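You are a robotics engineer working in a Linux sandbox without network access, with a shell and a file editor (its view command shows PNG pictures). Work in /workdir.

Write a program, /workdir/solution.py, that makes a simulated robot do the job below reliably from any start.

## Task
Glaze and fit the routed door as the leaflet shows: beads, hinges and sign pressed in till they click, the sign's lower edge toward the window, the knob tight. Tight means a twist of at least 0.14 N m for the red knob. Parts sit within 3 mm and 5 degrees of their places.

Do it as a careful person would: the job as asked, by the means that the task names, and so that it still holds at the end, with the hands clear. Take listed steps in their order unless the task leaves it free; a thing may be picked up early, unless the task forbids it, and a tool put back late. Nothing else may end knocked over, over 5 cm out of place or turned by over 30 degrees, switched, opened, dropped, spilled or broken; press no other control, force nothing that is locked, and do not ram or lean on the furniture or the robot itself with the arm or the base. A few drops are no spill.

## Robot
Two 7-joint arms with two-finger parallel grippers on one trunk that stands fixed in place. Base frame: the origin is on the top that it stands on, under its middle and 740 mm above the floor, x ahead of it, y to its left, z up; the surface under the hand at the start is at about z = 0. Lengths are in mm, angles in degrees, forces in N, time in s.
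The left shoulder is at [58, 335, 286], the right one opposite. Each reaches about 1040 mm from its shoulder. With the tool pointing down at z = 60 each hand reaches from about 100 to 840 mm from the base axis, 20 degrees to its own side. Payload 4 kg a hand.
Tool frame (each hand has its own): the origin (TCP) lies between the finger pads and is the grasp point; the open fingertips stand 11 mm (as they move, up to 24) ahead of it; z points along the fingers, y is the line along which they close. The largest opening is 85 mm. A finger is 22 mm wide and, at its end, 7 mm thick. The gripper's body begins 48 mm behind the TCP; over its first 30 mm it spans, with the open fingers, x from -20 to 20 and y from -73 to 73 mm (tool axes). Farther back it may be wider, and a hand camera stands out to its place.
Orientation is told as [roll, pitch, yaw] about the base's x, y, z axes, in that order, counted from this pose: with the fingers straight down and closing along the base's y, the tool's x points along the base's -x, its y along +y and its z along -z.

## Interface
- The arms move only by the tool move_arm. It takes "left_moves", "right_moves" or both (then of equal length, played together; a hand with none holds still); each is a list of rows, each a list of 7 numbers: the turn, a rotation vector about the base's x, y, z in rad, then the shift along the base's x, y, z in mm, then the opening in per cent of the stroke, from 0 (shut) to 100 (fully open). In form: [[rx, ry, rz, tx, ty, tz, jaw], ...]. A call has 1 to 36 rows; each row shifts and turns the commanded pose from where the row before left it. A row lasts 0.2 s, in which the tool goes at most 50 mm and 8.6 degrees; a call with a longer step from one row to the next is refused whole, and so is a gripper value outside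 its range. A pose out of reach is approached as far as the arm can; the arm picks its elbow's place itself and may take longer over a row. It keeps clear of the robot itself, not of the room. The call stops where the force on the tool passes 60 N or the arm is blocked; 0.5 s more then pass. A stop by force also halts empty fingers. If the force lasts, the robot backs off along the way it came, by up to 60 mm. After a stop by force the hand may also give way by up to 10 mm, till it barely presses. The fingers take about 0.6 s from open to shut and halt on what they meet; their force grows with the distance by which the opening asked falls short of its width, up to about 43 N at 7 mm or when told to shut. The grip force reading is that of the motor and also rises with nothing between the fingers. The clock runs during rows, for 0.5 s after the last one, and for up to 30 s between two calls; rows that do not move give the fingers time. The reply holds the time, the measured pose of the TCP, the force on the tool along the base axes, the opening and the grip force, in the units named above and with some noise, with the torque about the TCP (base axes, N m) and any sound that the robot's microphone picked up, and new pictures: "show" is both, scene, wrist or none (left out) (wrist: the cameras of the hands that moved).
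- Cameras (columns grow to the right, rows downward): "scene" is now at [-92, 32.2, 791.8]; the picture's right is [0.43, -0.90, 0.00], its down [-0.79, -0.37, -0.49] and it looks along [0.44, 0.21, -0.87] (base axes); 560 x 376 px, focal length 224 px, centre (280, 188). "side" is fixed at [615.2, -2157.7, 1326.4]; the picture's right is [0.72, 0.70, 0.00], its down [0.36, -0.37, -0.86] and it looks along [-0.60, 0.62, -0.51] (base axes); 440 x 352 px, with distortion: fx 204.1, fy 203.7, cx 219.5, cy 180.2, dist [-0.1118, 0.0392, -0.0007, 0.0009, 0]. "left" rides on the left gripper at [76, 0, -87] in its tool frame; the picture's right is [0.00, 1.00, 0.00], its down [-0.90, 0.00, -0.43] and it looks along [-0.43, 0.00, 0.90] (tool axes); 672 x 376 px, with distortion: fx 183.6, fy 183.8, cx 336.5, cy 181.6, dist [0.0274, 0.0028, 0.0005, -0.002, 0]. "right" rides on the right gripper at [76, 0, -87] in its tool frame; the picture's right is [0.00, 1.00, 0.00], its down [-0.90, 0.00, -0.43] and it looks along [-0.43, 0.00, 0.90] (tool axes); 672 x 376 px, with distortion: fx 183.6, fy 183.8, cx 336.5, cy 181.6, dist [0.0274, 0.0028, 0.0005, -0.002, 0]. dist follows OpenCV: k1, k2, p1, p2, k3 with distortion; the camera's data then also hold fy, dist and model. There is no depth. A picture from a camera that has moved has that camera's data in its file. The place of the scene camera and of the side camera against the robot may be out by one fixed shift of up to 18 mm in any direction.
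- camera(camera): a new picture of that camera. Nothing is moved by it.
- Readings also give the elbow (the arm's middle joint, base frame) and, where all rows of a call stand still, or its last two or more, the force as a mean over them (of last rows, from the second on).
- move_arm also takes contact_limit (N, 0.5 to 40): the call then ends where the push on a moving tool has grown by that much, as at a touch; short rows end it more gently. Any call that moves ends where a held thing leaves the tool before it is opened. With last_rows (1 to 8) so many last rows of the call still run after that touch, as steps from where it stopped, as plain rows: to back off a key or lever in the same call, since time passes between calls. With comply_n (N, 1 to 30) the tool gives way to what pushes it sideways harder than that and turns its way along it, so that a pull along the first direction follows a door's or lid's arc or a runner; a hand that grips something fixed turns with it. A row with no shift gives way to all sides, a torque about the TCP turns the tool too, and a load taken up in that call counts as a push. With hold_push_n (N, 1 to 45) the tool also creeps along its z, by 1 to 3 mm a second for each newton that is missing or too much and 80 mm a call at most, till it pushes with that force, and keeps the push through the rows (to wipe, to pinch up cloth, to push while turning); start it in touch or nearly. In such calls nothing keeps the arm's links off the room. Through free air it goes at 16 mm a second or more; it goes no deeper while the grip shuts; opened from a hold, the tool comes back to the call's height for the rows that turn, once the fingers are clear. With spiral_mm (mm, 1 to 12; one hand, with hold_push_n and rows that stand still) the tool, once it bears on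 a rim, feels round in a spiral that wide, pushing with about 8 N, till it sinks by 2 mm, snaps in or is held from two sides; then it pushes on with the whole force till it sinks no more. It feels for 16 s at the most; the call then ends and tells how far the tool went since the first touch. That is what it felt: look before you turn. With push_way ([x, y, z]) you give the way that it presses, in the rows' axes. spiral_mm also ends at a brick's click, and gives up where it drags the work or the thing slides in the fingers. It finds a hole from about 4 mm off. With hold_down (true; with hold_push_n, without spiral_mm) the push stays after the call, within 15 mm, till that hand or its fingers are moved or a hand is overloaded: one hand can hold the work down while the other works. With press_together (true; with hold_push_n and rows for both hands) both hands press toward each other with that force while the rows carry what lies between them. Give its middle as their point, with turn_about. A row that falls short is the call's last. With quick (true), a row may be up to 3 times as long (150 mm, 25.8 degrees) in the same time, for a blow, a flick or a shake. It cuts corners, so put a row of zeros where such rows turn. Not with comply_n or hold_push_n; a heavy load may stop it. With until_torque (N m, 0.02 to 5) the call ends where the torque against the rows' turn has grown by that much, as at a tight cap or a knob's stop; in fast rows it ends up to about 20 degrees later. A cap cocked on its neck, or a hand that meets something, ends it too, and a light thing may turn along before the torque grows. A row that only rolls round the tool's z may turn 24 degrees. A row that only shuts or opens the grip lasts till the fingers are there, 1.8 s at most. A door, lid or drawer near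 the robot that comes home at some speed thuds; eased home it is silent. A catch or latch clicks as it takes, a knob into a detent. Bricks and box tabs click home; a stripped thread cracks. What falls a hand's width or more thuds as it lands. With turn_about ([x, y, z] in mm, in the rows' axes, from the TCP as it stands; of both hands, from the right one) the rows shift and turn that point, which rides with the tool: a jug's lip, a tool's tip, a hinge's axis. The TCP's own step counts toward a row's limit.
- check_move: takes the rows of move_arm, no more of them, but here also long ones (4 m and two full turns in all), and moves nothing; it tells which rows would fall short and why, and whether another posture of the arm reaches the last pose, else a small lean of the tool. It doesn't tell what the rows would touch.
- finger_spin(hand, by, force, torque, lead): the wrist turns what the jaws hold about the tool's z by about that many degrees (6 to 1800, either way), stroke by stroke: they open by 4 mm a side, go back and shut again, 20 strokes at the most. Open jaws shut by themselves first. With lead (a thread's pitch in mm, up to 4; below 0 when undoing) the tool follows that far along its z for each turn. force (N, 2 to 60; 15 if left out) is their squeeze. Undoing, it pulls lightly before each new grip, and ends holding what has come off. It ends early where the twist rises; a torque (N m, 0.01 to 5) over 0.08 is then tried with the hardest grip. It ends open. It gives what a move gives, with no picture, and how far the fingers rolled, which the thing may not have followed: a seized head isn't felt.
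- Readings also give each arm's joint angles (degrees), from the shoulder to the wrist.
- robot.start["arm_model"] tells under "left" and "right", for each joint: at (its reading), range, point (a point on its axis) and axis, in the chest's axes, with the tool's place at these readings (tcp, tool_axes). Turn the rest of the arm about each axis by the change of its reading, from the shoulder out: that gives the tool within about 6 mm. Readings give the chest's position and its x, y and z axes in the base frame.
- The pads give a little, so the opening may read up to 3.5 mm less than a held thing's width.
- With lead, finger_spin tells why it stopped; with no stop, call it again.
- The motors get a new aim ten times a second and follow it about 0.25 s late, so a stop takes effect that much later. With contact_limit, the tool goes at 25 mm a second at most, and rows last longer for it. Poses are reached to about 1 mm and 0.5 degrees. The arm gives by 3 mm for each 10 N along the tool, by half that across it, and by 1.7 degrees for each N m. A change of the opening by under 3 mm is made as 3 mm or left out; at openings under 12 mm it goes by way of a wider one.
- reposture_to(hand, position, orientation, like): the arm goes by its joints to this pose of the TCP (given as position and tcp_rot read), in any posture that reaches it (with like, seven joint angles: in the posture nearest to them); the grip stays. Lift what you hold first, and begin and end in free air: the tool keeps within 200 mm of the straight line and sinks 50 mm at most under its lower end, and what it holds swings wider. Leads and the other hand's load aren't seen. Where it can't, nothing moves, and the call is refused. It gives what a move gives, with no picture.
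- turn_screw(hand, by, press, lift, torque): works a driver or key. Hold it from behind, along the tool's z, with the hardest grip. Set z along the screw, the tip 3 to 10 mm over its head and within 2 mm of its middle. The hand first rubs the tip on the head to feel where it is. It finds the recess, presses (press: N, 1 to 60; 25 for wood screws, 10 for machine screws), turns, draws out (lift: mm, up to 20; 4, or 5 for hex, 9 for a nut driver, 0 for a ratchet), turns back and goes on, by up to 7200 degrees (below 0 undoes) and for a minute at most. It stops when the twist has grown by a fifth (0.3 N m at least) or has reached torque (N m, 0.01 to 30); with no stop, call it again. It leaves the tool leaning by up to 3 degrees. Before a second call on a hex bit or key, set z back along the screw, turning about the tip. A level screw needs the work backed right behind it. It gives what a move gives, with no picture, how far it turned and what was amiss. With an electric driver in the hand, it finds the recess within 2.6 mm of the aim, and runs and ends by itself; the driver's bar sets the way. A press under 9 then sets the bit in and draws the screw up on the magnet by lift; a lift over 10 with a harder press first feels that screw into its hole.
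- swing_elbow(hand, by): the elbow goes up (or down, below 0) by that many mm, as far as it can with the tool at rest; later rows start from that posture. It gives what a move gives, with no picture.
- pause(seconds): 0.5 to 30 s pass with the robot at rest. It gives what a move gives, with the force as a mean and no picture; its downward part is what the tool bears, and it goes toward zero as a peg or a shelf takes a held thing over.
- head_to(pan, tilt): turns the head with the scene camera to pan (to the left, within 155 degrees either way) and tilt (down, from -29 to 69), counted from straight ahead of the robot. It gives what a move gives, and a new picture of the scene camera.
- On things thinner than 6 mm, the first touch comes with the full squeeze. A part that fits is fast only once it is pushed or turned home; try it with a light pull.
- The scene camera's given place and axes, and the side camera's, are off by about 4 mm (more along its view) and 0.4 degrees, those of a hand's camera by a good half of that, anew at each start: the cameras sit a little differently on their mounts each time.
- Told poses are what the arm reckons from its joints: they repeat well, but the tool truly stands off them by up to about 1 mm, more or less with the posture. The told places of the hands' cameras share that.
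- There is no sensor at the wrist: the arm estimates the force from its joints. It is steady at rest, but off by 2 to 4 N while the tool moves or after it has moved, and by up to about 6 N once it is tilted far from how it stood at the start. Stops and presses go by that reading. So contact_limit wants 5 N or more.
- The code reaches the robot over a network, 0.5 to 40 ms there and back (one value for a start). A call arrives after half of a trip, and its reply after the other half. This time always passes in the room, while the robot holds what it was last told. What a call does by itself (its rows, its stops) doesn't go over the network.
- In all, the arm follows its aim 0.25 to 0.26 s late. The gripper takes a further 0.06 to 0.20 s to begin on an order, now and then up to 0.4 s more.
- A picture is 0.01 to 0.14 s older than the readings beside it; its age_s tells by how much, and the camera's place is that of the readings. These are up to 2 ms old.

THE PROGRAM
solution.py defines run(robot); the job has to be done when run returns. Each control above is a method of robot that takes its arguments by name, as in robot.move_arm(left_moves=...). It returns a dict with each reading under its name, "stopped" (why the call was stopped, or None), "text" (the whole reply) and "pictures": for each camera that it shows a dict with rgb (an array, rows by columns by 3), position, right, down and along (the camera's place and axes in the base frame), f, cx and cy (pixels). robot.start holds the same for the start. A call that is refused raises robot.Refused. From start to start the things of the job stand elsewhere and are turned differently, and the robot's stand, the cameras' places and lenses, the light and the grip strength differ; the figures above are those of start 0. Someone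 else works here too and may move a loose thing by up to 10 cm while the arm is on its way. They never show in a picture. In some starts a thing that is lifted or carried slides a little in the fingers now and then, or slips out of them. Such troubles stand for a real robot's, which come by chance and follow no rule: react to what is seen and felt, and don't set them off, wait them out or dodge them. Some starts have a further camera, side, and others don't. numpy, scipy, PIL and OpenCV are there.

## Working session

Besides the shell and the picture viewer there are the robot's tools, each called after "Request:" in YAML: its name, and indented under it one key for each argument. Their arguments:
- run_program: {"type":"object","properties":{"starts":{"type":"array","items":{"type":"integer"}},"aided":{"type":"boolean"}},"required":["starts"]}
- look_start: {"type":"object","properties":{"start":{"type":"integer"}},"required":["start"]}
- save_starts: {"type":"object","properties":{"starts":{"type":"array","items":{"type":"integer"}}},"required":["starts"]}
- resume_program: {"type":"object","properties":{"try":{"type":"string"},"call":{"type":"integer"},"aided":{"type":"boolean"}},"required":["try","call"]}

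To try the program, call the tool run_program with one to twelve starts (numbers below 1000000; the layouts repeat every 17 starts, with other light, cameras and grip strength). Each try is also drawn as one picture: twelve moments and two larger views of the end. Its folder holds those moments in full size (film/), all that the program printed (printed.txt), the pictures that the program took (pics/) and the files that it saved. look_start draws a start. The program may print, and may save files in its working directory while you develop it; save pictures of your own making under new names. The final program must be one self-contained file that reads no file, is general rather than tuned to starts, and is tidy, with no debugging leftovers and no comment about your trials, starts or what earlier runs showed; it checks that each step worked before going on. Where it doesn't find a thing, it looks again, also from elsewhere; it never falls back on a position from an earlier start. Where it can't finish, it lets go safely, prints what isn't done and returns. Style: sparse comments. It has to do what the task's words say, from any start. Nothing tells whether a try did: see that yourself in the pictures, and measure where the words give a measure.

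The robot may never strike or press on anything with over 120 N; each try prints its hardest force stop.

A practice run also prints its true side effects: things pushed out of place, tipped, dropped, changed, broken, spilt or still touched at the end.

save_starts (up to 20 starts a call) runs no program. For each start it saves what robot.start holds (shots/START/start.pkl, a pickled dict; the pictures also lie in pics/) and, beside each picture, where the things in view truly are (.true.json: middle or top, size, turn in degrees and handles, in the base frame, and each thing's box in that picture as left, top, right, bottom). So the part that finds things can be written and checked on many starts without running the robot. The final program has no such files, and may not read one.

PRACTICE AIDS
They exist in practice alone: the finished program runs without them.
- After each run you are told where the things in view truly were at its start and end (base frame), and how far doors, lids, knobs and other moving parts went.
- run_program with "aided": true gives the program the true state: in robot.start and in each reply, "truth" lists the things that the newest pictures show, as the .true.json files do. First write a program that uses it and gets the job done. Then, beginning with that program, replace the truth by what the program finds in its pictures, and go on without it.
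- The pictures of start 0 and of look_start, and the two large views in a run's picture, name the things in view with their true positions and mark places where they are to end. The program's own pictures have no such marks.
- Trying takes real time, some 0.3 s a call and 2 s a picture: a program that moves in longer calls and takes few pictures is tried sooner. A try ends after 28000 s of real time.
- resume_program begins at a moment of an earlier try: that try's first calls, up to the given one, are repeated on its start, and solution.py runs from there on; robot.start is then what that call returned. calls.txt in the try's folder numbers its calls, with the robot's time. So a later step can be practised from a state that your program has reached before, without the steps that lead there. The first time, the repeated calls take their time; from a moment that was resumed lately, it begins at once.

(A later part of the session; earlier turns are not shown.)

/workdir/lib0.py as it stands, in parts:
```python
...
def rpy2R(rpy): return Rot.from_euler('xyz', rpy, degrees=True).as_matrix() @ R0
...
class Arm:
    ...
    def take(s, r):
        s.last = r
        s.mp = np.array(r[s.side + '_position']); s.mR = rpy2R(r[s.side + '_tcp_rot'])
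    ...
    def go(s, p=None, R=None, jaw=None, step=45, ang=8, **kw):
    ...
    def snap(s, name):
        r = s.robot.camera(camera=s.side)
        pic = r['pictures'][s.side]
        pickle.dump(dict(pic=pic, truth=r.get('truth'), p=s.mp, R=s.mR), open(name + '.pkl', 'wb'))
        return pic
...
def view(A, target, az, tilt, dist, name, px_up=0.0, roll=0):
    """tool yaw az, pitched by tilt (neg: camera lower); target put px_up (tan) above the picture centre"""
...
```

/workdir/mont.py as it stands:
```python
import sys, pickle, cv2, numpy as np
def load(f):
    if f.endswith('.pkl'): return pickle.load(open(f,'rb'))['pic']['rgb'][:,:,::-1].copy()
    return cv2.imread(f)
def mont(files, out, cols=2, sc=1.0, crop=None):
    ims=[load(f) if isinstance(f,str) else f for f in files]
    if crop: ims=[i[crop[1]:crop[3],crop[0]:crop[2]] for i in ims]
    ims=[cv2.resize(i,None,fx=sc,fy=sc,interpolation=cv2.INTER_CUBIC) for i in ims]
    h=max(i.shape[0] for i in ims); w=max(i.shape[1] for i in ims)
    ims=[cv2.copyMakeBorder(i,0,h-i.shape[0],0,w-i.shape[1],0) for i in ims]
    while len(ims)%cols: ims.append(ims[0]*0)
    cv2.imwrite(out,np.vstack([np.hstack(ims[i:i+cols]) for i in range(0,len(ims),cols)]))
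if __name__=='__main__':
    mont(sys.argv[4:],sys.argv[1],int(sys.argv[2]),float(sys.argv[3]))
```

View /workdir/v/a.png

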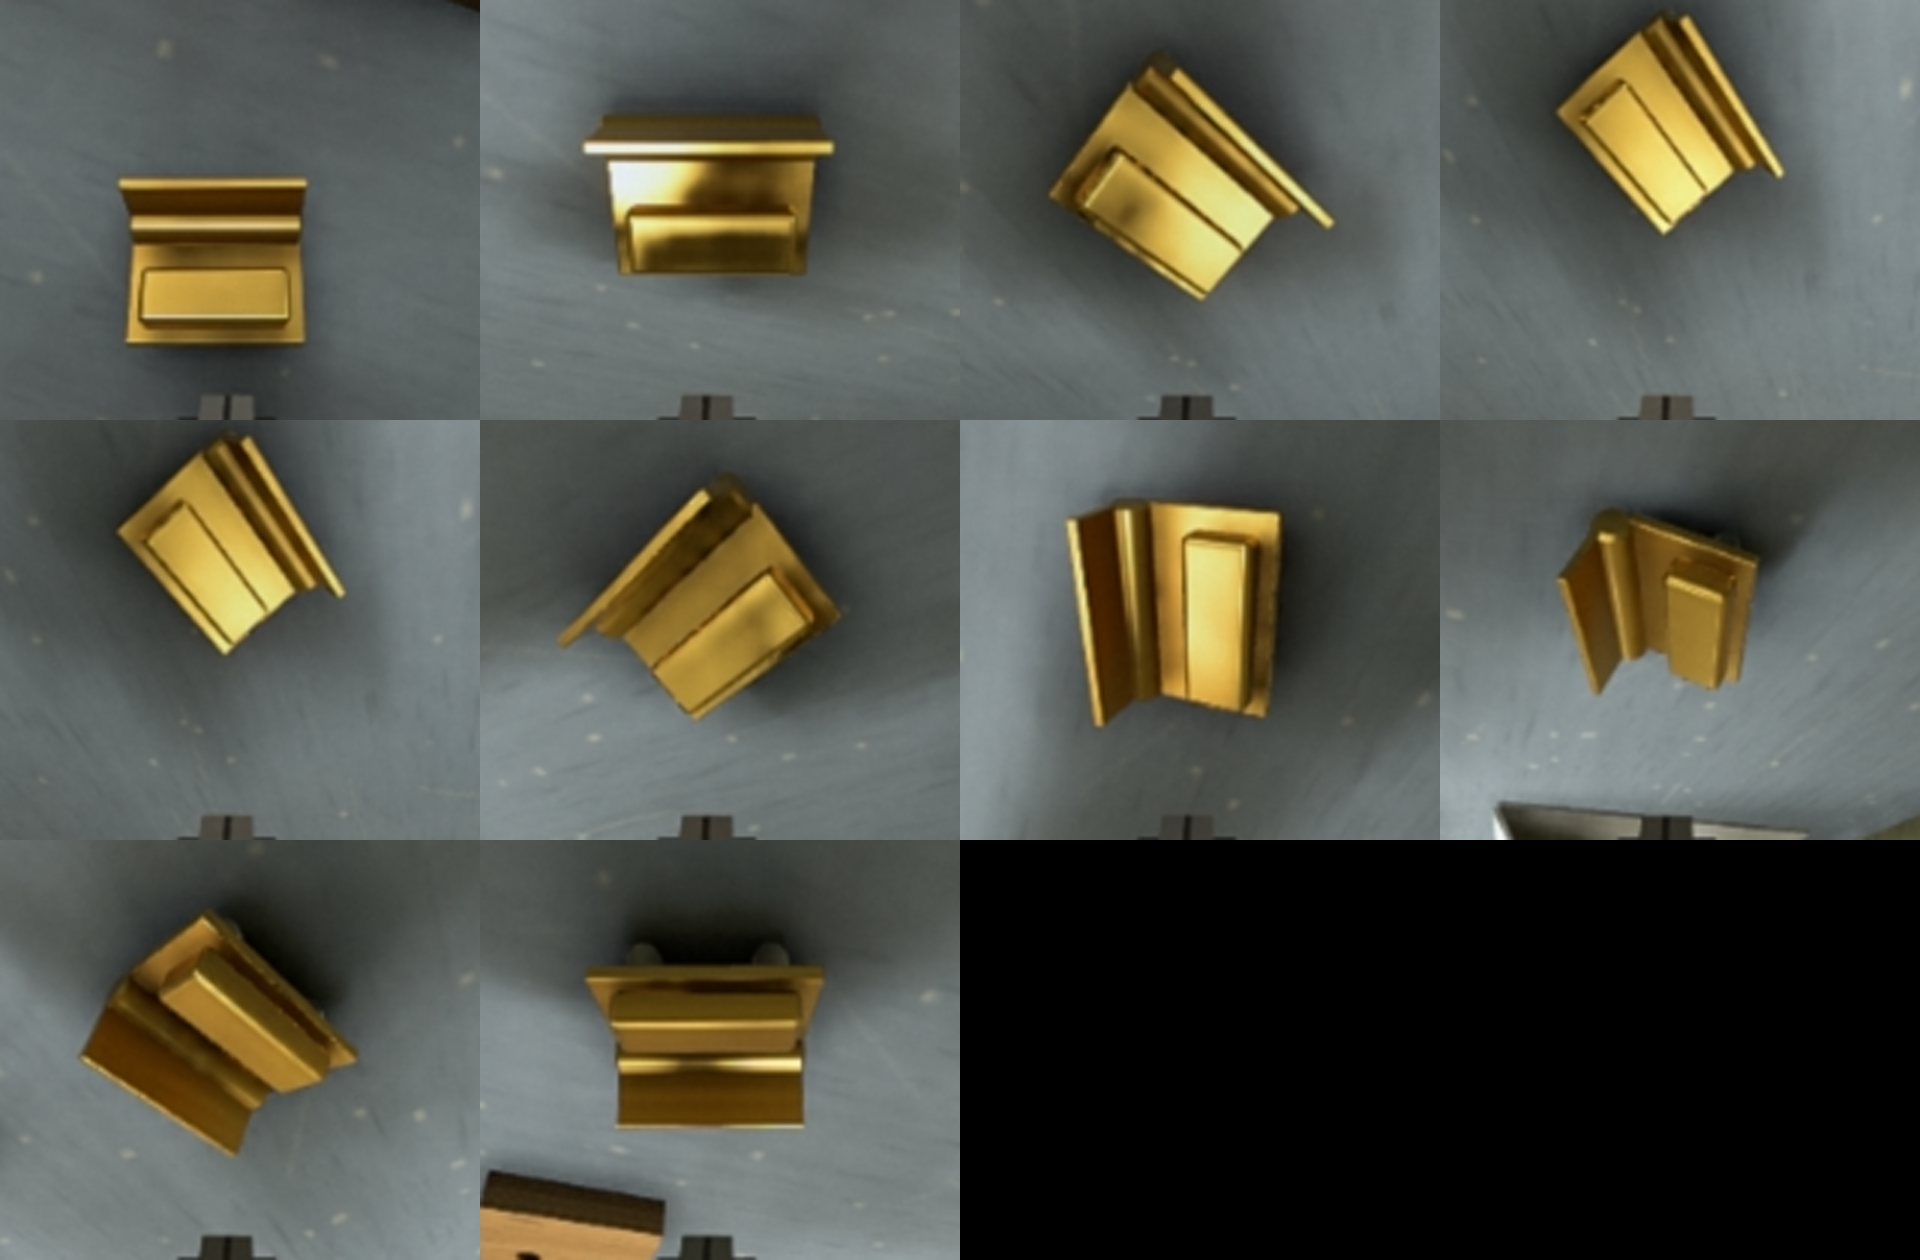

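```bash
cd /workdir; python3 -c "
from mont import *
mont([f'runs/004_start0/{n}.pkl' for n in 'p0 p1 p2 k0 k1 b0 b2 b3 b1'.split()],'v/a.png',3,1.8,(166,0,506,230))
mont([f'runs/004_start0/{n}.pkl' for n in 'd0 d1 d3 d4 d5 d6'.split()],'v/b.png',2,1.7,(56,0,616,260))"
```

```text
(no output)
```

View /workdir/v/a.png

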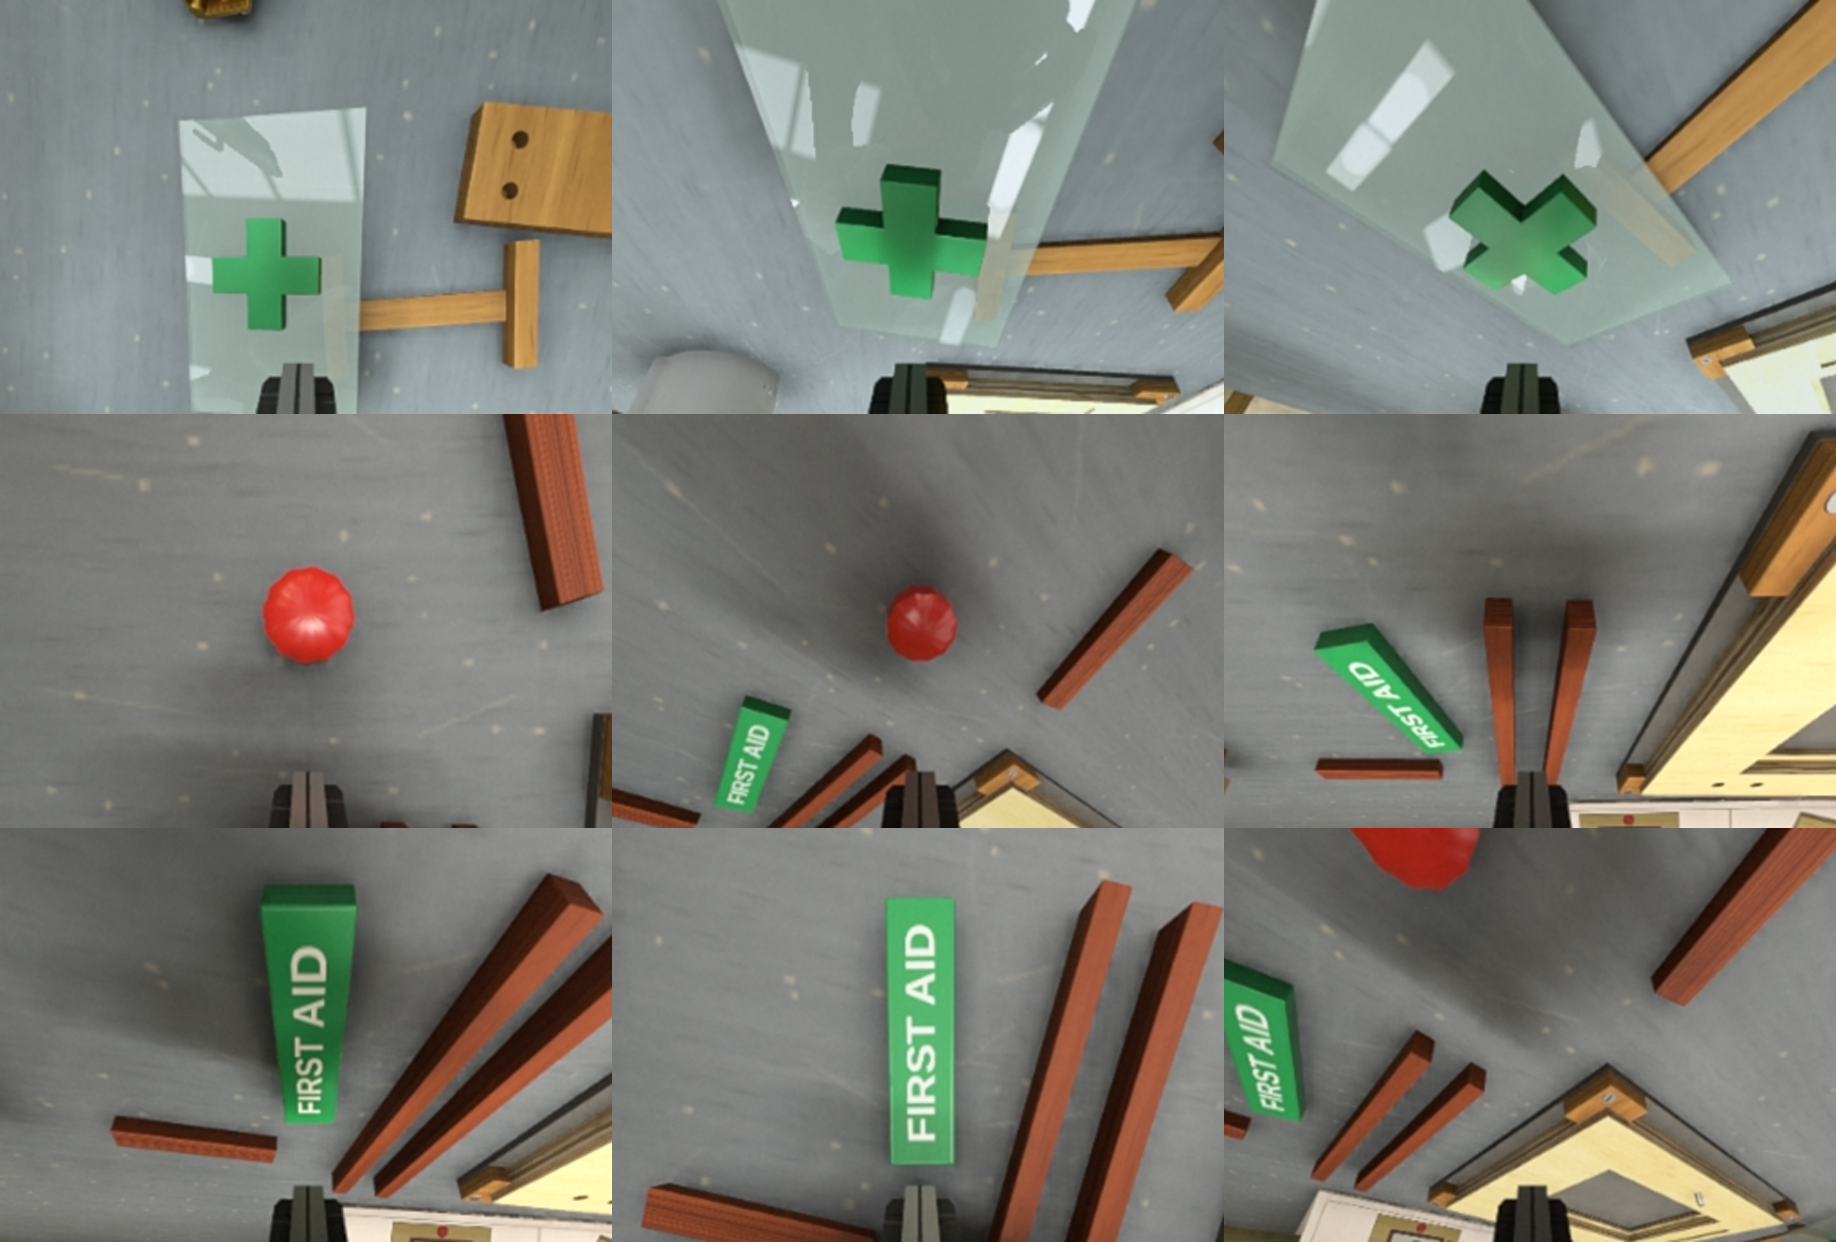

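View /workdir/v/b.png

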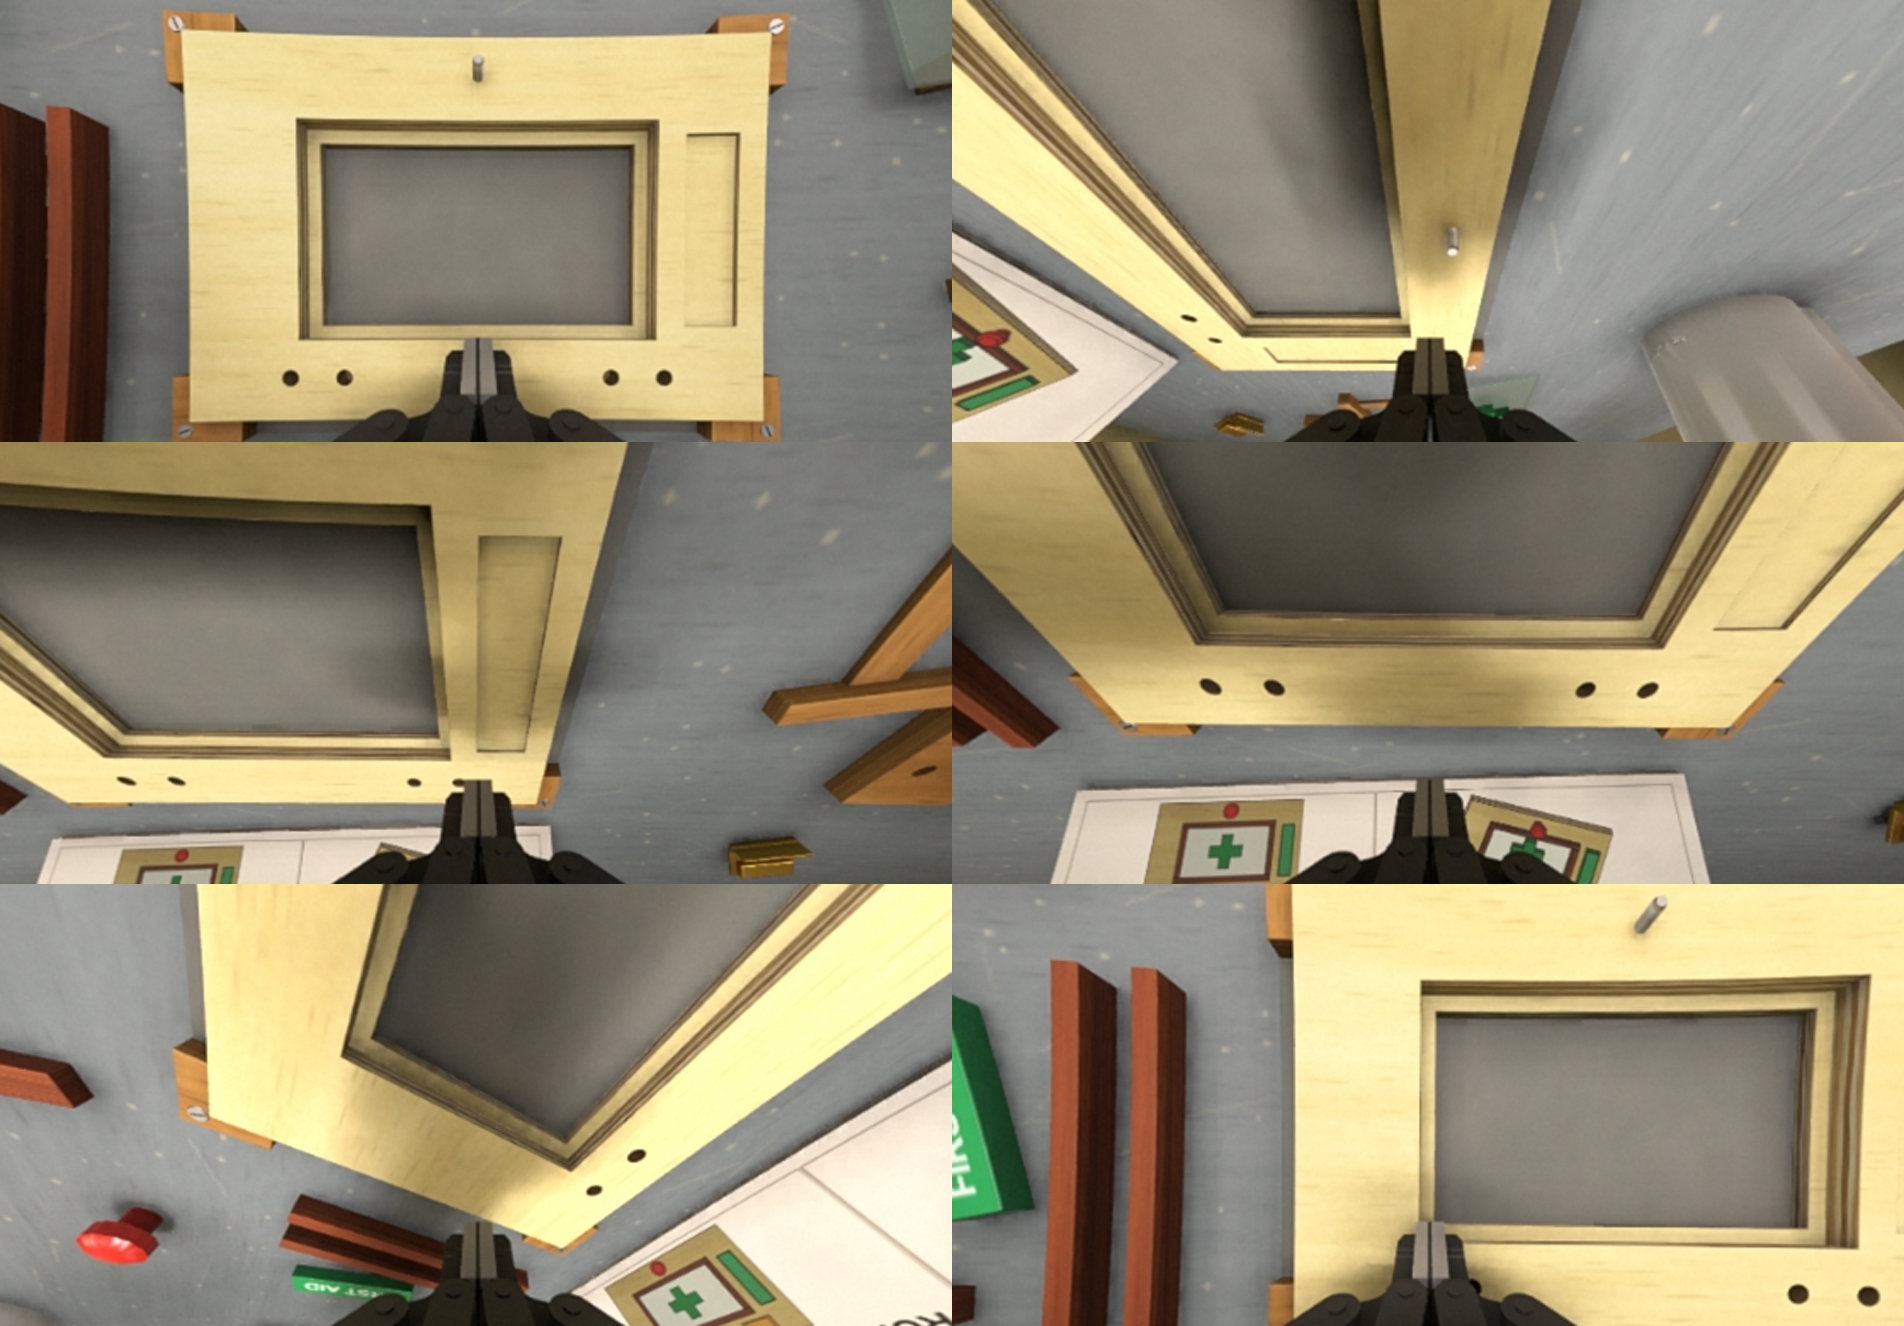

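```bash
cd /workdir; cat > geo0.py <<'EOF'
import numpy as np, cv2, pickle
from scipy.spatial.transform import Rotation as Rot
from scipy.optimize import least_squares
from scipy.ndimage import map_coordinates, gaussian_filter
class V:
    def __init__(s, f):
        d = pickle.load(open(f,'rb')); p = d['pic']; s.d=d
        s.K = np.array([[p['f'],0,p['cx']],[0,p['fy'],p['cy']],[0,0,1]]); s.dist=np.array(p['dist'],float)
        s.rgb = p['rgb']; s.R = np.array([p['right'],p['down'],p['along']]).T; s.p=np.array(p['position'])
        u,_,vt=np.linalg.svd(s.R); s.R=u@vt
    def ray(s, uv):
        n = cv2.undistortPoints(np.array(uv,float).reshape(-1,1,2), s.K, s.dist).reshape(-1,2)
        return np.c_[n,np.ones(len(n))]@s.R.T
    def plane(s, uv, z):
        d=s.ray(uv); return s.p+d*((z-s.p[2])/d[:,2])[:,None]
    def proj(s,P,e=np.zeros(6),k=np.zeros(5)):
        c=(np.atleast_2d(P)-s.p)@s.R
        c=(c-e[:3])@Rot.from_rotvec(e[3:]).as_matrix()
        x,y=c[:,0]/c[:,2],c[:,1]/c[:,2]; r=x*x+y*y; k1,k2,p1,p2,_=s.dist; k1=k1+k[3]; k2=k2+k[4]
        g=1+k1*r+k2*r*r
        return np.c_[(s.K[0,0]+k[0])*(x*g+2*p1*x*y+p2*(r+2*x*x))+s.K[0,2]+k[1],(s.K[1,1]+k[0])*(y*g+p1*(r+2*y*y)+2*p2*x*y)+s.K[1,2]+k[2]]
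EOF
python3 -c "
from geo0 import *
np.set_printoptions(precision=1,suppress=True)
v=V('runs/004_start0/d0.pkl')
pts=np.array([(182,30),(771,33),(762,421),(190,421),(297,119),(659,121),(656,339),(300,339),(687,133),(740,133),(737,326),(685,326),(290,378),(345,378),(611,378),(664,378),(477,78)])/1.7+(56,0)
print(v.plane(pts,24)-(350,210,0))
pts=np.array([(308,131),(646,133),(320,145),(634,146),(323,325),(632,325)])/1.7+(56,0)
print(v.plane(pts,13)-(350,210,0))
print(v.p,v.d['p'],v.d['R'].T@(v.p-v.d['p']), (v.d['R'].T@v.R).round(4).tolist())
"
```

```text
[[ -98.1 -146.8   24. ]
 [ -97.1  148.5   24. ]
 [  99.4  147.2   24. ]
 [  98.5 -147.    24. ]
 [ -56.5  -92.4   24. ]
 [ -55.6   94.4   24. ]
 [  57.3   93.8   24. ]
 [  56.9  -92.4   24. ]
 [ -49.2  108.8   24. ]
 [ -48.6  135.3   24. ]
 [  50.4  135.1   24. ]
 [  50.5  108.8   24. ]
 [  77.2  -97.5   24. ]
 [  77.5  -69.2   24. ]
 [  77.8   70.4   24. ]
 [  77.7   97.9   24. ]
 [ -78.1    0.3   24. ]]
[[-56.6 -92.8  13. ]
 [-55.6  93.8  13. ]
 [-49.1 -86.5  13. ]
 [-48.7  87.3  13. ]
 [ 50.3 -86.   13. ]
 [ 50.6  86.8  13. ]]
[390.4 209.8 188.7] [421.5 209.5  77.8] [ 75.4   0.2 -87.1] [[0.0002, -0.9024, -0.4308], [1.0, 0.0001, 0.0002], [-0.0001, -0.4308, 0.9024]]
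```

```bash
cd /workdir; cat > ba_door.py <<'EOF'
from geo0 import *
import sys
np.set_printoptions(precision=2,suppress=True,linewidth=160)
files=[f'runs/004_start0/d{i}.pkl' for i in range(8)]+[f'runs/003_start0/door{i}.pkl' for i in range(3)]
Vs=[V(f) for f in files]
names='ox oy wx wy wcx wcy px py pcx pcy'.split()
g0=np.array([100,150,58,95,0,0,50.5,13.5,0,123.5])
def rect(cx,cy,hx,hy,z,sgn):
    P=[];T=[];N=[]
    for ax,sg in ((0,1),(0,-1),(1,1),(1,-1)):
        n=24
        for u in np.linspace(-.9,.9,n):
            if ax==0: P.append((cx+sg*hx,cy+u*hy,z));T.append((0,1,0));N.append((sg*sgn,0,0))
            else: P.append((cx+u*hx,cy+sg*hy,z));T.append((1,0,0));N.append((0,sg*sgn,0))
    return np.array(P,float),np.array(T,float),np.array(N,float)
def model(g,q):
    a=[rect(0,0,g[0],g[1],24,1),rect(g[4],g[5],g[2],g[3],24,-1),rect(g[8],g[9],g[6],g[7],24,-1)]
    P,T,N=[np.vstack([x[i] for x in a]) for i in range(3)]
    R=Rot.from_rotvec(q[3:]).as_matrix()
    return P@R.T+q[:3]+(350,210,0),T@R.T,N@R.T
def meas(v,g,q,e,k,L):
    P,T,N=model(g,q); u=v.proj(P,e,k); t=v.proj(P+T*.1,e,k)-u; t/=np.linalg.norm(t,axis=1)[:,None]
    n=np.c_[t[:,1],-t[:,0]]; n*=np.sign(((v.proj(P+N*.1,e,k)-u)*n).sum(1))[:,None]
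    s=np.arange(-L-3,L+3.01,.25)
    G=v.rgb[:,:,:2].astype(float).mean(2)
    pr=0
    for o in(-2,-1,0,1,2):
        xy=u[:,None]+n[:,None]*s[None,:,None]+t[:,None]*o
        pr=pr+map_coordinates(G,[xy[...,1],xy[...,0]],order=3,cval=0)/5
    d=(pr[:,:-4]-pr[:,4:]); sc=s[2:-2]
    out=[]
    front=((P-v.p)@v.R[:,2]>20)
    for i in range(len(P)):
        if not front[i] or not(8<u[i,0]<664 and 8<u[i,1]<368): continue
        if pr[i].min()<25 or pr[i,0]<110: continue
        m=np.abs(sc)<=L; j=np.argmax(np.where(m,d[i],-1e9))
        if d[i,j]<12 or not(d[i,j]>=d[i,j-1] and d[i,j]>=d[i,j+1]): continue
        o=sc[j]+.25*.5*(d[i,j-1]-d[i,j+1])/(d[i,j-1]-2*d[i,j]+d[i,j+1])
        out.append((i,*(u[i]+n[i]*o),*n[i]))
    return np.array(out)
def run(freek,perview):
    x=np.r_[g0,np.zeros(6+6+5+1+6*len(Vs))]
    def un(x): return x[:10],x[10:16],x[16:22],x[22:27],x[27],x[28:].reshape(-1,6)
    for L in(5,3,2,1.5):
        g,q,e,k,b,pv=un(x); M=[meas(v,g,q,e+pv[i],k,L) for i,v in enumerate(Vs)]
        def res(x,split=False):
            g,q,e,k,b,pv=un(x); P=model(g,q)[0]
            r=[((v.proj(P[m[:,0].astype(int)],e+pv[i],k)-m[:,1:3])*m[:,3:]).sum(1)+b for i,(v,m) in enumerate(zip(Vs,M))]
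            if split: return r
            return np.r_[np.concatenate(r),(g[:2]-g0[:2])*(30 if 1 else 0),k*(np.array([.01,.01,.01,1,1]) if freek else 1e4),(pv/(np.array([.4,.4,.4,.001,.001,.001])*(1 if perview else 1e-3))).ravel()*.3]
        x=least_squares(res,x,loss='soft_l1',f_scale=.3,x_scale='jac',max_nfev=20).x
    g,q,e,k,b,pv=un(x)
    print(dict(zip(names,g.round(2))));print('q',q[:3],np.degrees(q[3:]),'e',e[:3],np.degrees(e[3:]),'k',k[:3],k[3:]*100,'b',b)
    print([round(float(1.48*np.median(np.abs(r))),2) for r in res(x,True)],[len(m) for m in M])
    if perview: print(np.c_[pv[:,:3],np.degrees(pv[:,3:])])
    return x
run(0,0);run(1,0);x=run(0,1);np.save('door_ba.npy',x);run(1,1)
EOF
time python3 ba_door.py 2>&1 | sed 's/np.float64//g'
```

```text
{'ox': (100.07), 'oy': (149.99), 'wx': (57.92), 'wy': (94.95), 'wcx': (-0.03), 'wcy': (-0.04), 'px': (50.63), 'py': (13.7), 'pcx': (0.07), 'pcy': (122.87)}
q [0.46 0.03 0.04] [ 0.1  -0.2   0.01] e [-0.66 -0.14 -2.43] [-0.28  0.17 -0.1 ] k [ 0. -0. -0.] [ 0. -0.] b -0.05218849770368607
[0.14, 0.19, 0.16, 0.26, 0.4, 0.23, 0.19, 0.17, 0.17, 0.56, 0.3] [253, 159, 173, 223, 123, 90, 202, 252, 264, 211, 223]
{'ox': (100.09), 'oy': (149.99), 'wx': (57.93), 'wy': (94.93), 'wcx': (-0.04), 'wcy': (-0.05), 'px': (50.64), 'py': (13.7), 'pcx': (0.08), 'pcy': (122.85)}
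q [0.42 0.1  0.02] [ 0.07 -0.19  0.01] e [-0.77 -0.21 -2.54] [-0.26  0.14 -0.1 ] k [ 0.07 -0.32 -0.11] [ 0.1  -0.04] b -0.059725371358570284
[0.14, 0.21, 0.16, 0.23, 0.34, 0.28, 0.17, 0.17, 0.21, 0.53, 0.31] [253, 159, 173, 223, 123, 90, 202, 252, 264, 210, 223]
{'ox': (100.01), 'oy': (150.0), 'wx': (58.06), 'wy': (95.13), 'wcx': (-0.11), 'wcy': (-0.06), 'px': (50.8), 'py': (13.8), 'pcx': (-0.03), 'pcy': (122.96)}
q [ 0.52  0.06 -0.13] [ 0.05 -0.1  -0.04] e [-0.49  0.11 -2.31] [-0.2   0.11 -0.06] k [ 0. -0. -0.] [-0. -0.] b 0.048613164495816014
[0.11, 0.11, 0.13, 0.13, 0.14, 0.1, 0.16, 0.16, 0.14, 0.16, 0.12] [253, 159, 173, 223, 123, 90, 202, 252, 264, 208, 223]
[[-0.11 -0.15 -0.16 -0.06  0.01 -0.01]
 [-0.08 -0.11 -0.22  0.   -0.    0.02]
 [ 0.07  0.2   0.36  0.03 -0.01 -0.02]
 [-0.06 -0.29 -0.1  -0.02  0.05  0.02]
 [-0.41 -0.1   0.1   0.03 -0.03  0.02]
 [-0.18 -0.04  0.44  0.   -0.05 -0.02]
 [-0.05  0.09 -0.01  0.02  0.02 -0.03]
 [ 0.27 -0.14 -0.11 -0.08 -0.03 -0.02]
 [ 0.12  0.22 -0.16 -0.03 -0.01 -0.06]
 [ 0.42  0.   -0.15  0.06  0.04  0.04]
 [ 0.04  0.42  0.22  0.02  0.01  0.03]]
{'ox': (100.01), 'oy': (150.0), 'wx': (58.05), 'wy': (95.1), 'wcx': (-0.11), 'wcy': (-0.05), 'px': (50.79), 'py': (13.8), 'pcx': (-0.03), 'pcy': (122.97)}
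q [ 0.49  0.07 -0.14] [ 0.05 -0.11 -0.05] e [-0.52 -0.   -2.5 ] [-0.23  0.09 -0.05] k [ 0.18 -0.14  0.02] [ 0.06 -0.04] b 0.043435417808470565
[0.11, 0.12, 0.13, 0.13, 0.13, 0.1, 0.15, 0.16, 0.13, 0.15, 0.12] [253, 159, 173, 223, 123, 90, 202, 252, 264, 208, 223]
[[-0.16 -0.12 -0.15 -0.04  0.03 -0.01]
 [-0.05 -0.13 -0.19 -0.   -0.01  0.03]
 [ 0.08  0.23  0.39  0.03 -0.02 -0.01]
 [-0.1  -0.29 -0.01 -0.02  0.07  0.01]
 [-0.4  -0.14  0.11  0.01 -0.02  0.01]
 [-0.2  -0.04  0.46  0.   -0.05 -0.02]
 [ 0.09  0.07 -0.07  0.02 -0.02 -0.03]
 [ 0.22 -0.11 -0.13 -0.06 -0.01 -0.02]
 [ 0.09  0.19 -0.27 -0.02 -0.01 -0.06]
 [ 0.39  0.02 -0.17  0.08  0.05  0.04]
 [ 0.02  0.41  0.25  0.02  0.02  0.03]]
real	0m16.005s
user	0m25.799s
sys	0m0.060s
```

```bash
cd /workdir; cat > t1.py <<'EOF'
from geo0 import *
np.set_printoptions(precision=1,suppress=True)
Vs=[V(f'runs/004_start0/h{i}.pkl') for i in range(10)]
def tri(obs):
    A=np.zeros((3,3));b=np.zeros(3)
    for i,(x,y) in obs.items():
        uv=(np.array([x-480*(i%4),y-420*(i//4)])+.5)/3-.5+(256,70)
        d=Vs[i].ray(uv)[0];d/=np.linalg.norm(d);M=np.eye(3)-np.outer(d,d);A+=M;b+=M@Vs[i].p
    return np.linalg.solve(A,b)
R=Rot.from_euler('z',109+90,degrees=True).as_matrix()@Rot.from_euler('y',25,degrees=True).as_matrix()
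P=dict(leafA={0:(120,181),1:(584,148),6:(1100,725),9:(804,1127),5:(563,643)},leafB={0:(306,181),1:(833,148),6:(1072,520),9:(617,1127),5:(705,492)},
plA={0:(127,343),1:(620,275),6:(1266,716),9:(824,968)},plB={0:(305,343),1:(806,275),6:(1280,513),9:(586,968)},
b1={0:(142,270),1:(630,215),6:(1186,698)},b2={0:(289,270),1:(796,215),6:(1186,541)},b3={0:(141,319),1:(636,268),6:(1240,708),9:(798,1024)},b4={0:(289,319),1:(790,268),6:(1247,547),9:(614,1024)})
for k,o in P.items(): print(k,(tri(o)-(548,580,13))@R)
EOF
python3 t1.py
```

```text
leafA [17.  25.  19.3]
leafB [ 17.  -23.2  18.9]
plA [-19.8  25.1  -3.8]
plB [-20.1 -23.7  -4. ]
b1 [-1.1 21.5  5.3]
b2 [ -1.4 -17.4   5.3]
b3 [-15.1  19.7   4.8]
b4 [-15.5 -18.6   4.7]
```

```bash
cd /workdir
cat > body.py <<'EOF'
def short(r, side):
    return {k[len(side)+1:]: v for k, v in r.items() if k.startswith(side + '_') and k[len(side)+1:] in ('position', 'tcp_rot', 'contact_force', 'grip_width', 'grasp_force', 'moment')}
def run(robot):
    L, R = Arm(robot, 'left'), Arm(robot, 'right')
    R.go((300, -60, 200), rpy2R([0, 0, 0]))
    L.go((450, 350, 300)); L.go((300, 160, 190), rpy2R([-70, 0, 0]) @ Rot.from_euler('z', 90, degrees=True).as_matrix())
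    print(L.last['text'])
    for j in (100, 70, 45, 30, 13, 0):
        R.go(jaw=j); r = robot.pause(seconds=1); print(j, r['right_grip_width']); L.snap(f'gside{j}'); R.snap(f'self{j}')
    R.go(R=rpy2R([0, 0, -90]))
    for j in (100, 70, 45, 30, 13, 0):
        R.go(jaw=j); robot.pause(seconds=1); L.snap(f'gfront{j}')
    # handover test
    R.go((300, -100, 200), rpy2R([0, 0, 0]), jaw=20); L.go((300, 200, 250), rpy2R([-45, 0, 0]), jaw=35)
    R.go((270, 0, 130), rpy2R([45, 0, 0]))
    L.go((305, 60, 190))
    c = robot.check_move(left_moves=[[0, 0, 0, 0, -45, -45, 35], [0, 0, 0, 0, 0, 0, 10]]); print(c)
    r = L.go((305, 15, 145), step=10); print(r['text'])
    r = L.go((305, 10, 140), step=10); print(r['text'])
    L.snap('hoL'); R.snap('hoR'); robot.camera(camera='scene')
    L.go((305, 80, 210)); L.go((400, 500, 300), rpy2R([0, 0, 0]))
    R.go((260, -20, 100), rpy2R([0, 0, 0]))
    for j in (0, 13, 30, 45, 70):
        R.go((250, -20, 32), jaw=j); robot.pause(seconds=1)
        r = R.go((250, -20, 5), step=2, contact_limit=8); print(j, r['stopped'], short(r, 'right'))
        r = robot.pause(seconds=.6); print(short(r, 'right'))
        for i in range(3):
            r = robot.move_arm(right_moves=[[0, 0, 0, 0, 0, -1.5, j]] + [[0] * 6 + [j]] * 2); print('  ', short(r, 'right'))
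        R.take(r); R.p = R.mp.copy()
    R.go((250, -20, 100))
EOF
cat lib0.py body.py > solution.py
```

```text
(no output)
```

Request:
run_program:
  starts: [0]

```text
start 0: the program ran to its end; ended at 103 s after 95 calls; force stops 0; side effects: none; picture: runs/005_start0/film.png
truly, at the start (base frame, mm): window pane middle [211.0, 521.0, 16.0], turned -84.0 degrees; long glazing bead middle [381.0, -11.0, 9.0], turned -2.0 degrees; long glazing bead middle [380.0, -44.0, 9.0], turned -2.0 degrees; short glazing bead middle [439.0, -146.0, 6.0], turned -2.0 degrees; short glazing bead middle [146.0, 16.0, 6.0], turned -74.0 degrees; first aid sign middle [349.0, -98.0, 6.0], turned 102.0 degrees; knock-in hinge middle [170.0, 688.0, 13.0], turned 86.0 degrees; knock-in hinge middle [548.0, 580.0, 13.0], turned 109.0 degrees; red knob middle [201.0, -79.0, 16.0], turned -100.0 degrees; hinge block middle [390.0, 600.0, 8.0], turned -90.0 degrees; routed door frame middle [350.0, 210.0, 21.0], turned -90.0 degrees; pane rest middle [315.0, 509.0, 7.0], turned 11.0 degrees; leaflet middle [615.0, 177.0, 133.0], turned -87.0 degrees; end board middle [360.0, -266.0, 46.0], turned -90.0 degrees; end board middle [360.0, -310.0, 46.0], turned -90.0 degrees
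truly, at the end (base frame, mm): window pane middle [211.0, 521.0, 16.0], turned -84.0 degrees; long glazing bead middle [381.0, -11.0, 9.0], turned -2.0 degrees; long glazing bead middle [380.0, -44.0, 9.0], turned -2.0 degrees; short glazing bead middle [439.0, -146.0, 6.0], turned -2.0 degrees; short glazing bead middle [146.0, 16.0, 6.0], turned -74.0 degrees; first aid sign middle [349.0, -98.0, 6.0], turned 102.0 degrees; knock-in hinge middle [548.0, 580.0, 13.0], turned 109.0 degrees; red knob middle [201.0, -79.0, 16.0], turned -100.0 degrees; routed door frame middle [350.0, 210.0, 21.0], turned -90.0 degrees; end board middle [360.0, -266.0, 46.0], turned -90.0 degrees; pane rest middle [315.0, 509.0, 7.0], turned 11.0 degrees; hinge block middle [390.0, 600.0, 8.0], turned -90.0 degrees; end board middle [360.0, -310.0, 46.0], turned -90.0 degrees; grooved shelf middle [360.0, -354.0, 42.0], turned -90.0 degrees; board stand middle [360.0, -376.0, 15.0], turned -90.0 degrees; grooved shelf middle [360.0, -398.0, 42.0], turned -90.0 degrees
7, 0.19], 'grip_width': 26.0, 'grasp_force': 0.5}
short stopped in row 5 (right hand): the force on the tool changed by as much as was asked; the commanded pose now lies on the row's line, as far along as the tool got [250. -20.   5.] [250.4 -20.1  22.8]
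45 stopped in row 5 (right hand): the force on the tool changed by as much as was asked; the commanded pose now lies on the row's line, as far along as the tool got {'position': [250.4, -20.1, 22.8], 'tcp_rot': [0.0, 0.0, -0.1], 'contact_force': [2.0, -1.2, -0.9], 'moment': [0.25, 0.39, 0.23], 'grip_width': 38.1, 'grasp_force': 0.1}
{'position': [250.4, -20.1, 22.8], 'tcp_rot': [0.0, 0.0, -0.1], 'contact_force': [2.0, -1.2, -1.2], 'moment': [0.26, 0.42, 0.22], 'grip_width': 38.1, 'grasp_force': 0.0}
   {'position': [250.2, -20.1, 22.7], 'tcp_rot': [0.0, 0.0, -0.1], 'contact_force': [3.6, -0.8, 1.2], 'moment': [0.25, 0.4, 0.24], 'grip_width': 38.1, 'grasp_force': 0.0}
   {'position': [250.2, -20.1, 22.7], 'tcp_rot': [0.0, 0.0, -0.1], 'contact_force': [2.0, -2.1, 6.3], 'moment': [0.23, 0.44, 0.22], 'grip_width': 38.1, 'grasp_force': 0.5}
   {'position': [250.2, -20.0, 22.7], 'tcp_rot': [0.0, 0.0, -0.1], 'contact_force': [1.6, -2.5, 8.8], 'moment': [0.2, 0.42, 0.21], 'grip_width': 38.4, 'grasp_force': 1.5}
short stopped in row 7 (right hand): the force on the tool changed by as much as was asked; the commanded pose now lies on the row's line, as far along as the tool got [250. -20.   5.] [250.1 -19.6  19.3]
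70 stopped in row 7 (right hand): the force on the tool changed by as much as was asked; the commanded pose now lies on the row's line, as far along as the tool got {'position': [250.1, -19.6, 19.3], 'tcp_rot': [0.0, 0.0, -0.1], 'contact_force': [1.1, -1.0, -0.1], 'moment': [0.32, 0.27, 0.02], 'grip_width': 59.1, 'grasp_force': 0.1}
{'position': [250.1, -19.7, 19.3], 'tcp_rot': [0.0, 0.0, -0.1], 'contact_force': [1.0, -1.2, -0.3], 'moment': [0.32, 0.29, 0.02], 'grip_width': 59.1, 'grasp_force': 0.1}
   {'position': [250.1, -19.7, 19.3], 'tcp_rot': [0.0, 0.0, -0.1], 'contact_force': [0.7, -1.6, 2.2], 'moment': [0.33, 0.28, 0.0], 'grip_width': 59.1, 'grasp_force': 0.0}
   {'position': [250.1, -19.5, 19.2], 'tcp_rot': [0.0, -0.1, -0.1], 'contact_force': [1.7, -1.7, 6.7], 'moment': [0.25, 0.31, 0.02], 'grip_width': 59.6, 'grasp_force': 0.9}
   {'position': [250.1, -19.8, 19.1], 'tcp_rot': [0.1, -0.1, -0.1], 'contact_force': [0.8, -1.4, 8.9], 'moment': [0.28, 0.32, 0.0], 'grip_width': 59.9, 'grasp_force': 2.1}
```

```bash
cd /workdir; cut -c1-330 runs/005_start0/printed.txt | grep -v -e elbow -e chest -e head -e moment\: | head -62; python3 -c "
from mont import *
d='runs/005_start0/'
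mont([d+f'{n}.pkl' for n in 'gside100 gside13 gfront100 gfront45 gfront13 gfront0 hoL hoR self13'.split()],'v/a.png',3,1,(20,0,652,376))"
```

```text
time_s: 6.8
left_position: [300.1, 158.8, 190.0]
left_tcp_rot: [0.9, -70.4, -90.9]
left_contact_force: [0.2, 0.1, 0.9]
left_grip_width: 85.1
left_grasp_force: 0.0
left_joint angles: [-34.1, 40.7, -9.6, 140.1, -62.2, 64.6, -2.4]
right_position: [299.8, -59.9, 200.7]
right_tcp_rot: [0.1, 0.0, 0.0]
right_contact_force: [0.2, -1.6, -1.2]
right_grip_width: 85.1
right_grasp_force: 0.0
right_joint angles: [50.0, 14.4, 2.3, 111.2, -0.8, 54.4, 132.6]
left joints allow a turn about the tool's z of: [340.0, -180.0]
100 85.1
70 59.9
45 38.1
30 25.2
13 11.2
0 0.0
{'stopped': None, 'text': 'every row is in reach', 'every row is in reach': '', 'pictures': {}}
time_s: 51.9
left_position: [304.9, 15.0, 144.4]
left_tcp_rot: [-45.2, -0.1, 0.2]
left_contact_force: [1.4, 0.2, 0.9]
left_grip_width: 30.5
left_grasp_force: 0.0
left_joint angles: [9.5, 26.5, -15.1, 139.2, -96.9, 34.7, -109.9]
right_position: [269.9, 1.1, 130.2]
right_tcp_rot: [45.0, 0.0, 0.0]
right_contact_force: [0.1, -2.0, -0.9]
right_grip_width: 16.8
right_grasp_force: 0.0
right_joint angles: [-16.4, 49.0, -66.5, 143.1, -21.1, -16.0, 172.6]
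left joints allow a turn about the tool's z of: [280.0, -60.0]
time_s: 52.6
left_position: [305.1, 9.6, 140.0]
left_tcp_rot: [-45.1, -0.1, 0.1]
left_contact_force: [0.2, 1.1, 0.9]
left_grip_width: 30.5
left_grasp_force: 0.1
left_joint angles: [10.5, 27.5, -15.1, 139.0, -99.2, 34.3, -108.1]
right_position: [269.8, 1.2, 130.1]
right_tcp_rot: [45.0, 0.0, 0.0]
right_contact_force: [0.1, -1.9, -0.9]
right_grip_width: 16.8
right_grasp_force: 0.2
right_joint angles: [-16.4, 49.0, -66.5, 143.1, -21.1, -16.0, 172.6]
left joints allow a turn about the tool's z of: [280.0, -140.0]
short stopped in row 8 (right hand): the force on the tool changed by as much as was asked; the commanded pose now lies on the row's line, as far along as the tool got [250. -20.   5.] [249.1 -19.   24.2]
0 stopped in row 8 (right hand): the force on the tool changed by as much as was asked; the commanded pose now lies on the row's line, as far along as the tool got {'position': [249.1, -19.0, 24.2], 'tcp_rot': [-0.1, 0.1, -0.1], 'contact_force': [0.4, 0.4, 0.2], 'moment': [-0.03, 0.04, 0.17], 'grip_width': 0.0, 'grasp_force': 34
{'position': [249.1, -19.0, 24.2], 'tcp_rot': [-0.1, 0.1, -0.1], 'contact_force': [0.5, 0.3, -0.4], 'moment': [-0.04, 0.04, 0.16], 'grip_width': 0.0, 'grasp_force': 34.9}
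   {'position': [249.1, -19.0, 24.1], 'tcp_rot': [-0.1, 0.1, -0.1], 'contact_force': [0.2, -0.2, 1.9], 'moment': [-0.03, 0.02, 0.16], 'grip_width': 0.0, 'grasp_force': 34.1}
   {'position': [249.1, -19.0, 24.1], 'tcp_rot': [-0.1, 0.1, -0.1], 'contact_force': [-0.3, -1.1, 6.9], 'moment': [-0.06, 0.04, 0.16], 'grip_width': 0.0, 'grasp_force': 34.1}
   {'position': [249.1, -19.0, 24.1], 'tcp_rot': [-0.1, 0.1, -0.1], 'contact_force': [-0.6, -1.5, 9.4], 'moment': [-0.06, 0.04, 0.16], 'grip_width': 0.0, 'grasp_force': 34.1}
short stopped in row 5 (right hand): the force on the tool changed by as much as was asked; the commanded pose now lies on the row's line, as far along as the tool got [250. -20.   5.] [250.5 -19.6  24.4]
13 stopped in row 5 (right hand): the force on the tool changed by as much as was asked; the commanded pose now lies on the row's line, as far along as the tool got {'position': [250.5, -19.6, 24.4], 'tcp_rot': [-0.1, 0.1, -0.1], 'contact_force': [1.1, -1.0, -0.5], 'moment': [0.0, 0.26, 0.07], 'grip_width': 10.9, 'grasp_force': 
{'position': [250.6, -19.7, 24.5], 'tcp_rot': [-0.1, 0.1, -0.1], 'contact_force': [1.1, -0.9, -0.9], 'moment': [-0.01, 0.27, 0.06], 'grip_width': 10.9, 'grasp_force': 0.0}
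   {'position': [250.5, -19.6, 24.4], 'tcp_rot': [-0.1, 0.0, -0.1], 'contact_force': [0.9, -1.3, 1.5], 'moment': [0.0, 0.27, 0.07], 'grip_width': 10.9, 'grasp_force': 0.1}
   {'position': [250.5, -19.6, 24.4], 'tcp_rot': [-0.1, 0.0, -0.1], 'contact_force': [0.3, -2.4, 6.6], 'moment': [-0.03, 0.28, 0.07], 'grip_width': 10.9, 'grasp_force': 0.0}
   {'position': [250.5, -19.6, 24.4], 'tcp_rot': [-0.1, 0.0, -0.1], 'contact_force': [0.1, -2.8, 8.9], 'moment': [-0.04, 0.3, 0.09], 'grip_width': 10.9, 'grasp_force': 0.0}
short stopped in row 5 (right hand): the force on the tool changed by as much as was asked; the commanded pose now lies on the row's line, as far along as the tool got [250. -20.   5.] [249.7 -19.8  24.2]
```

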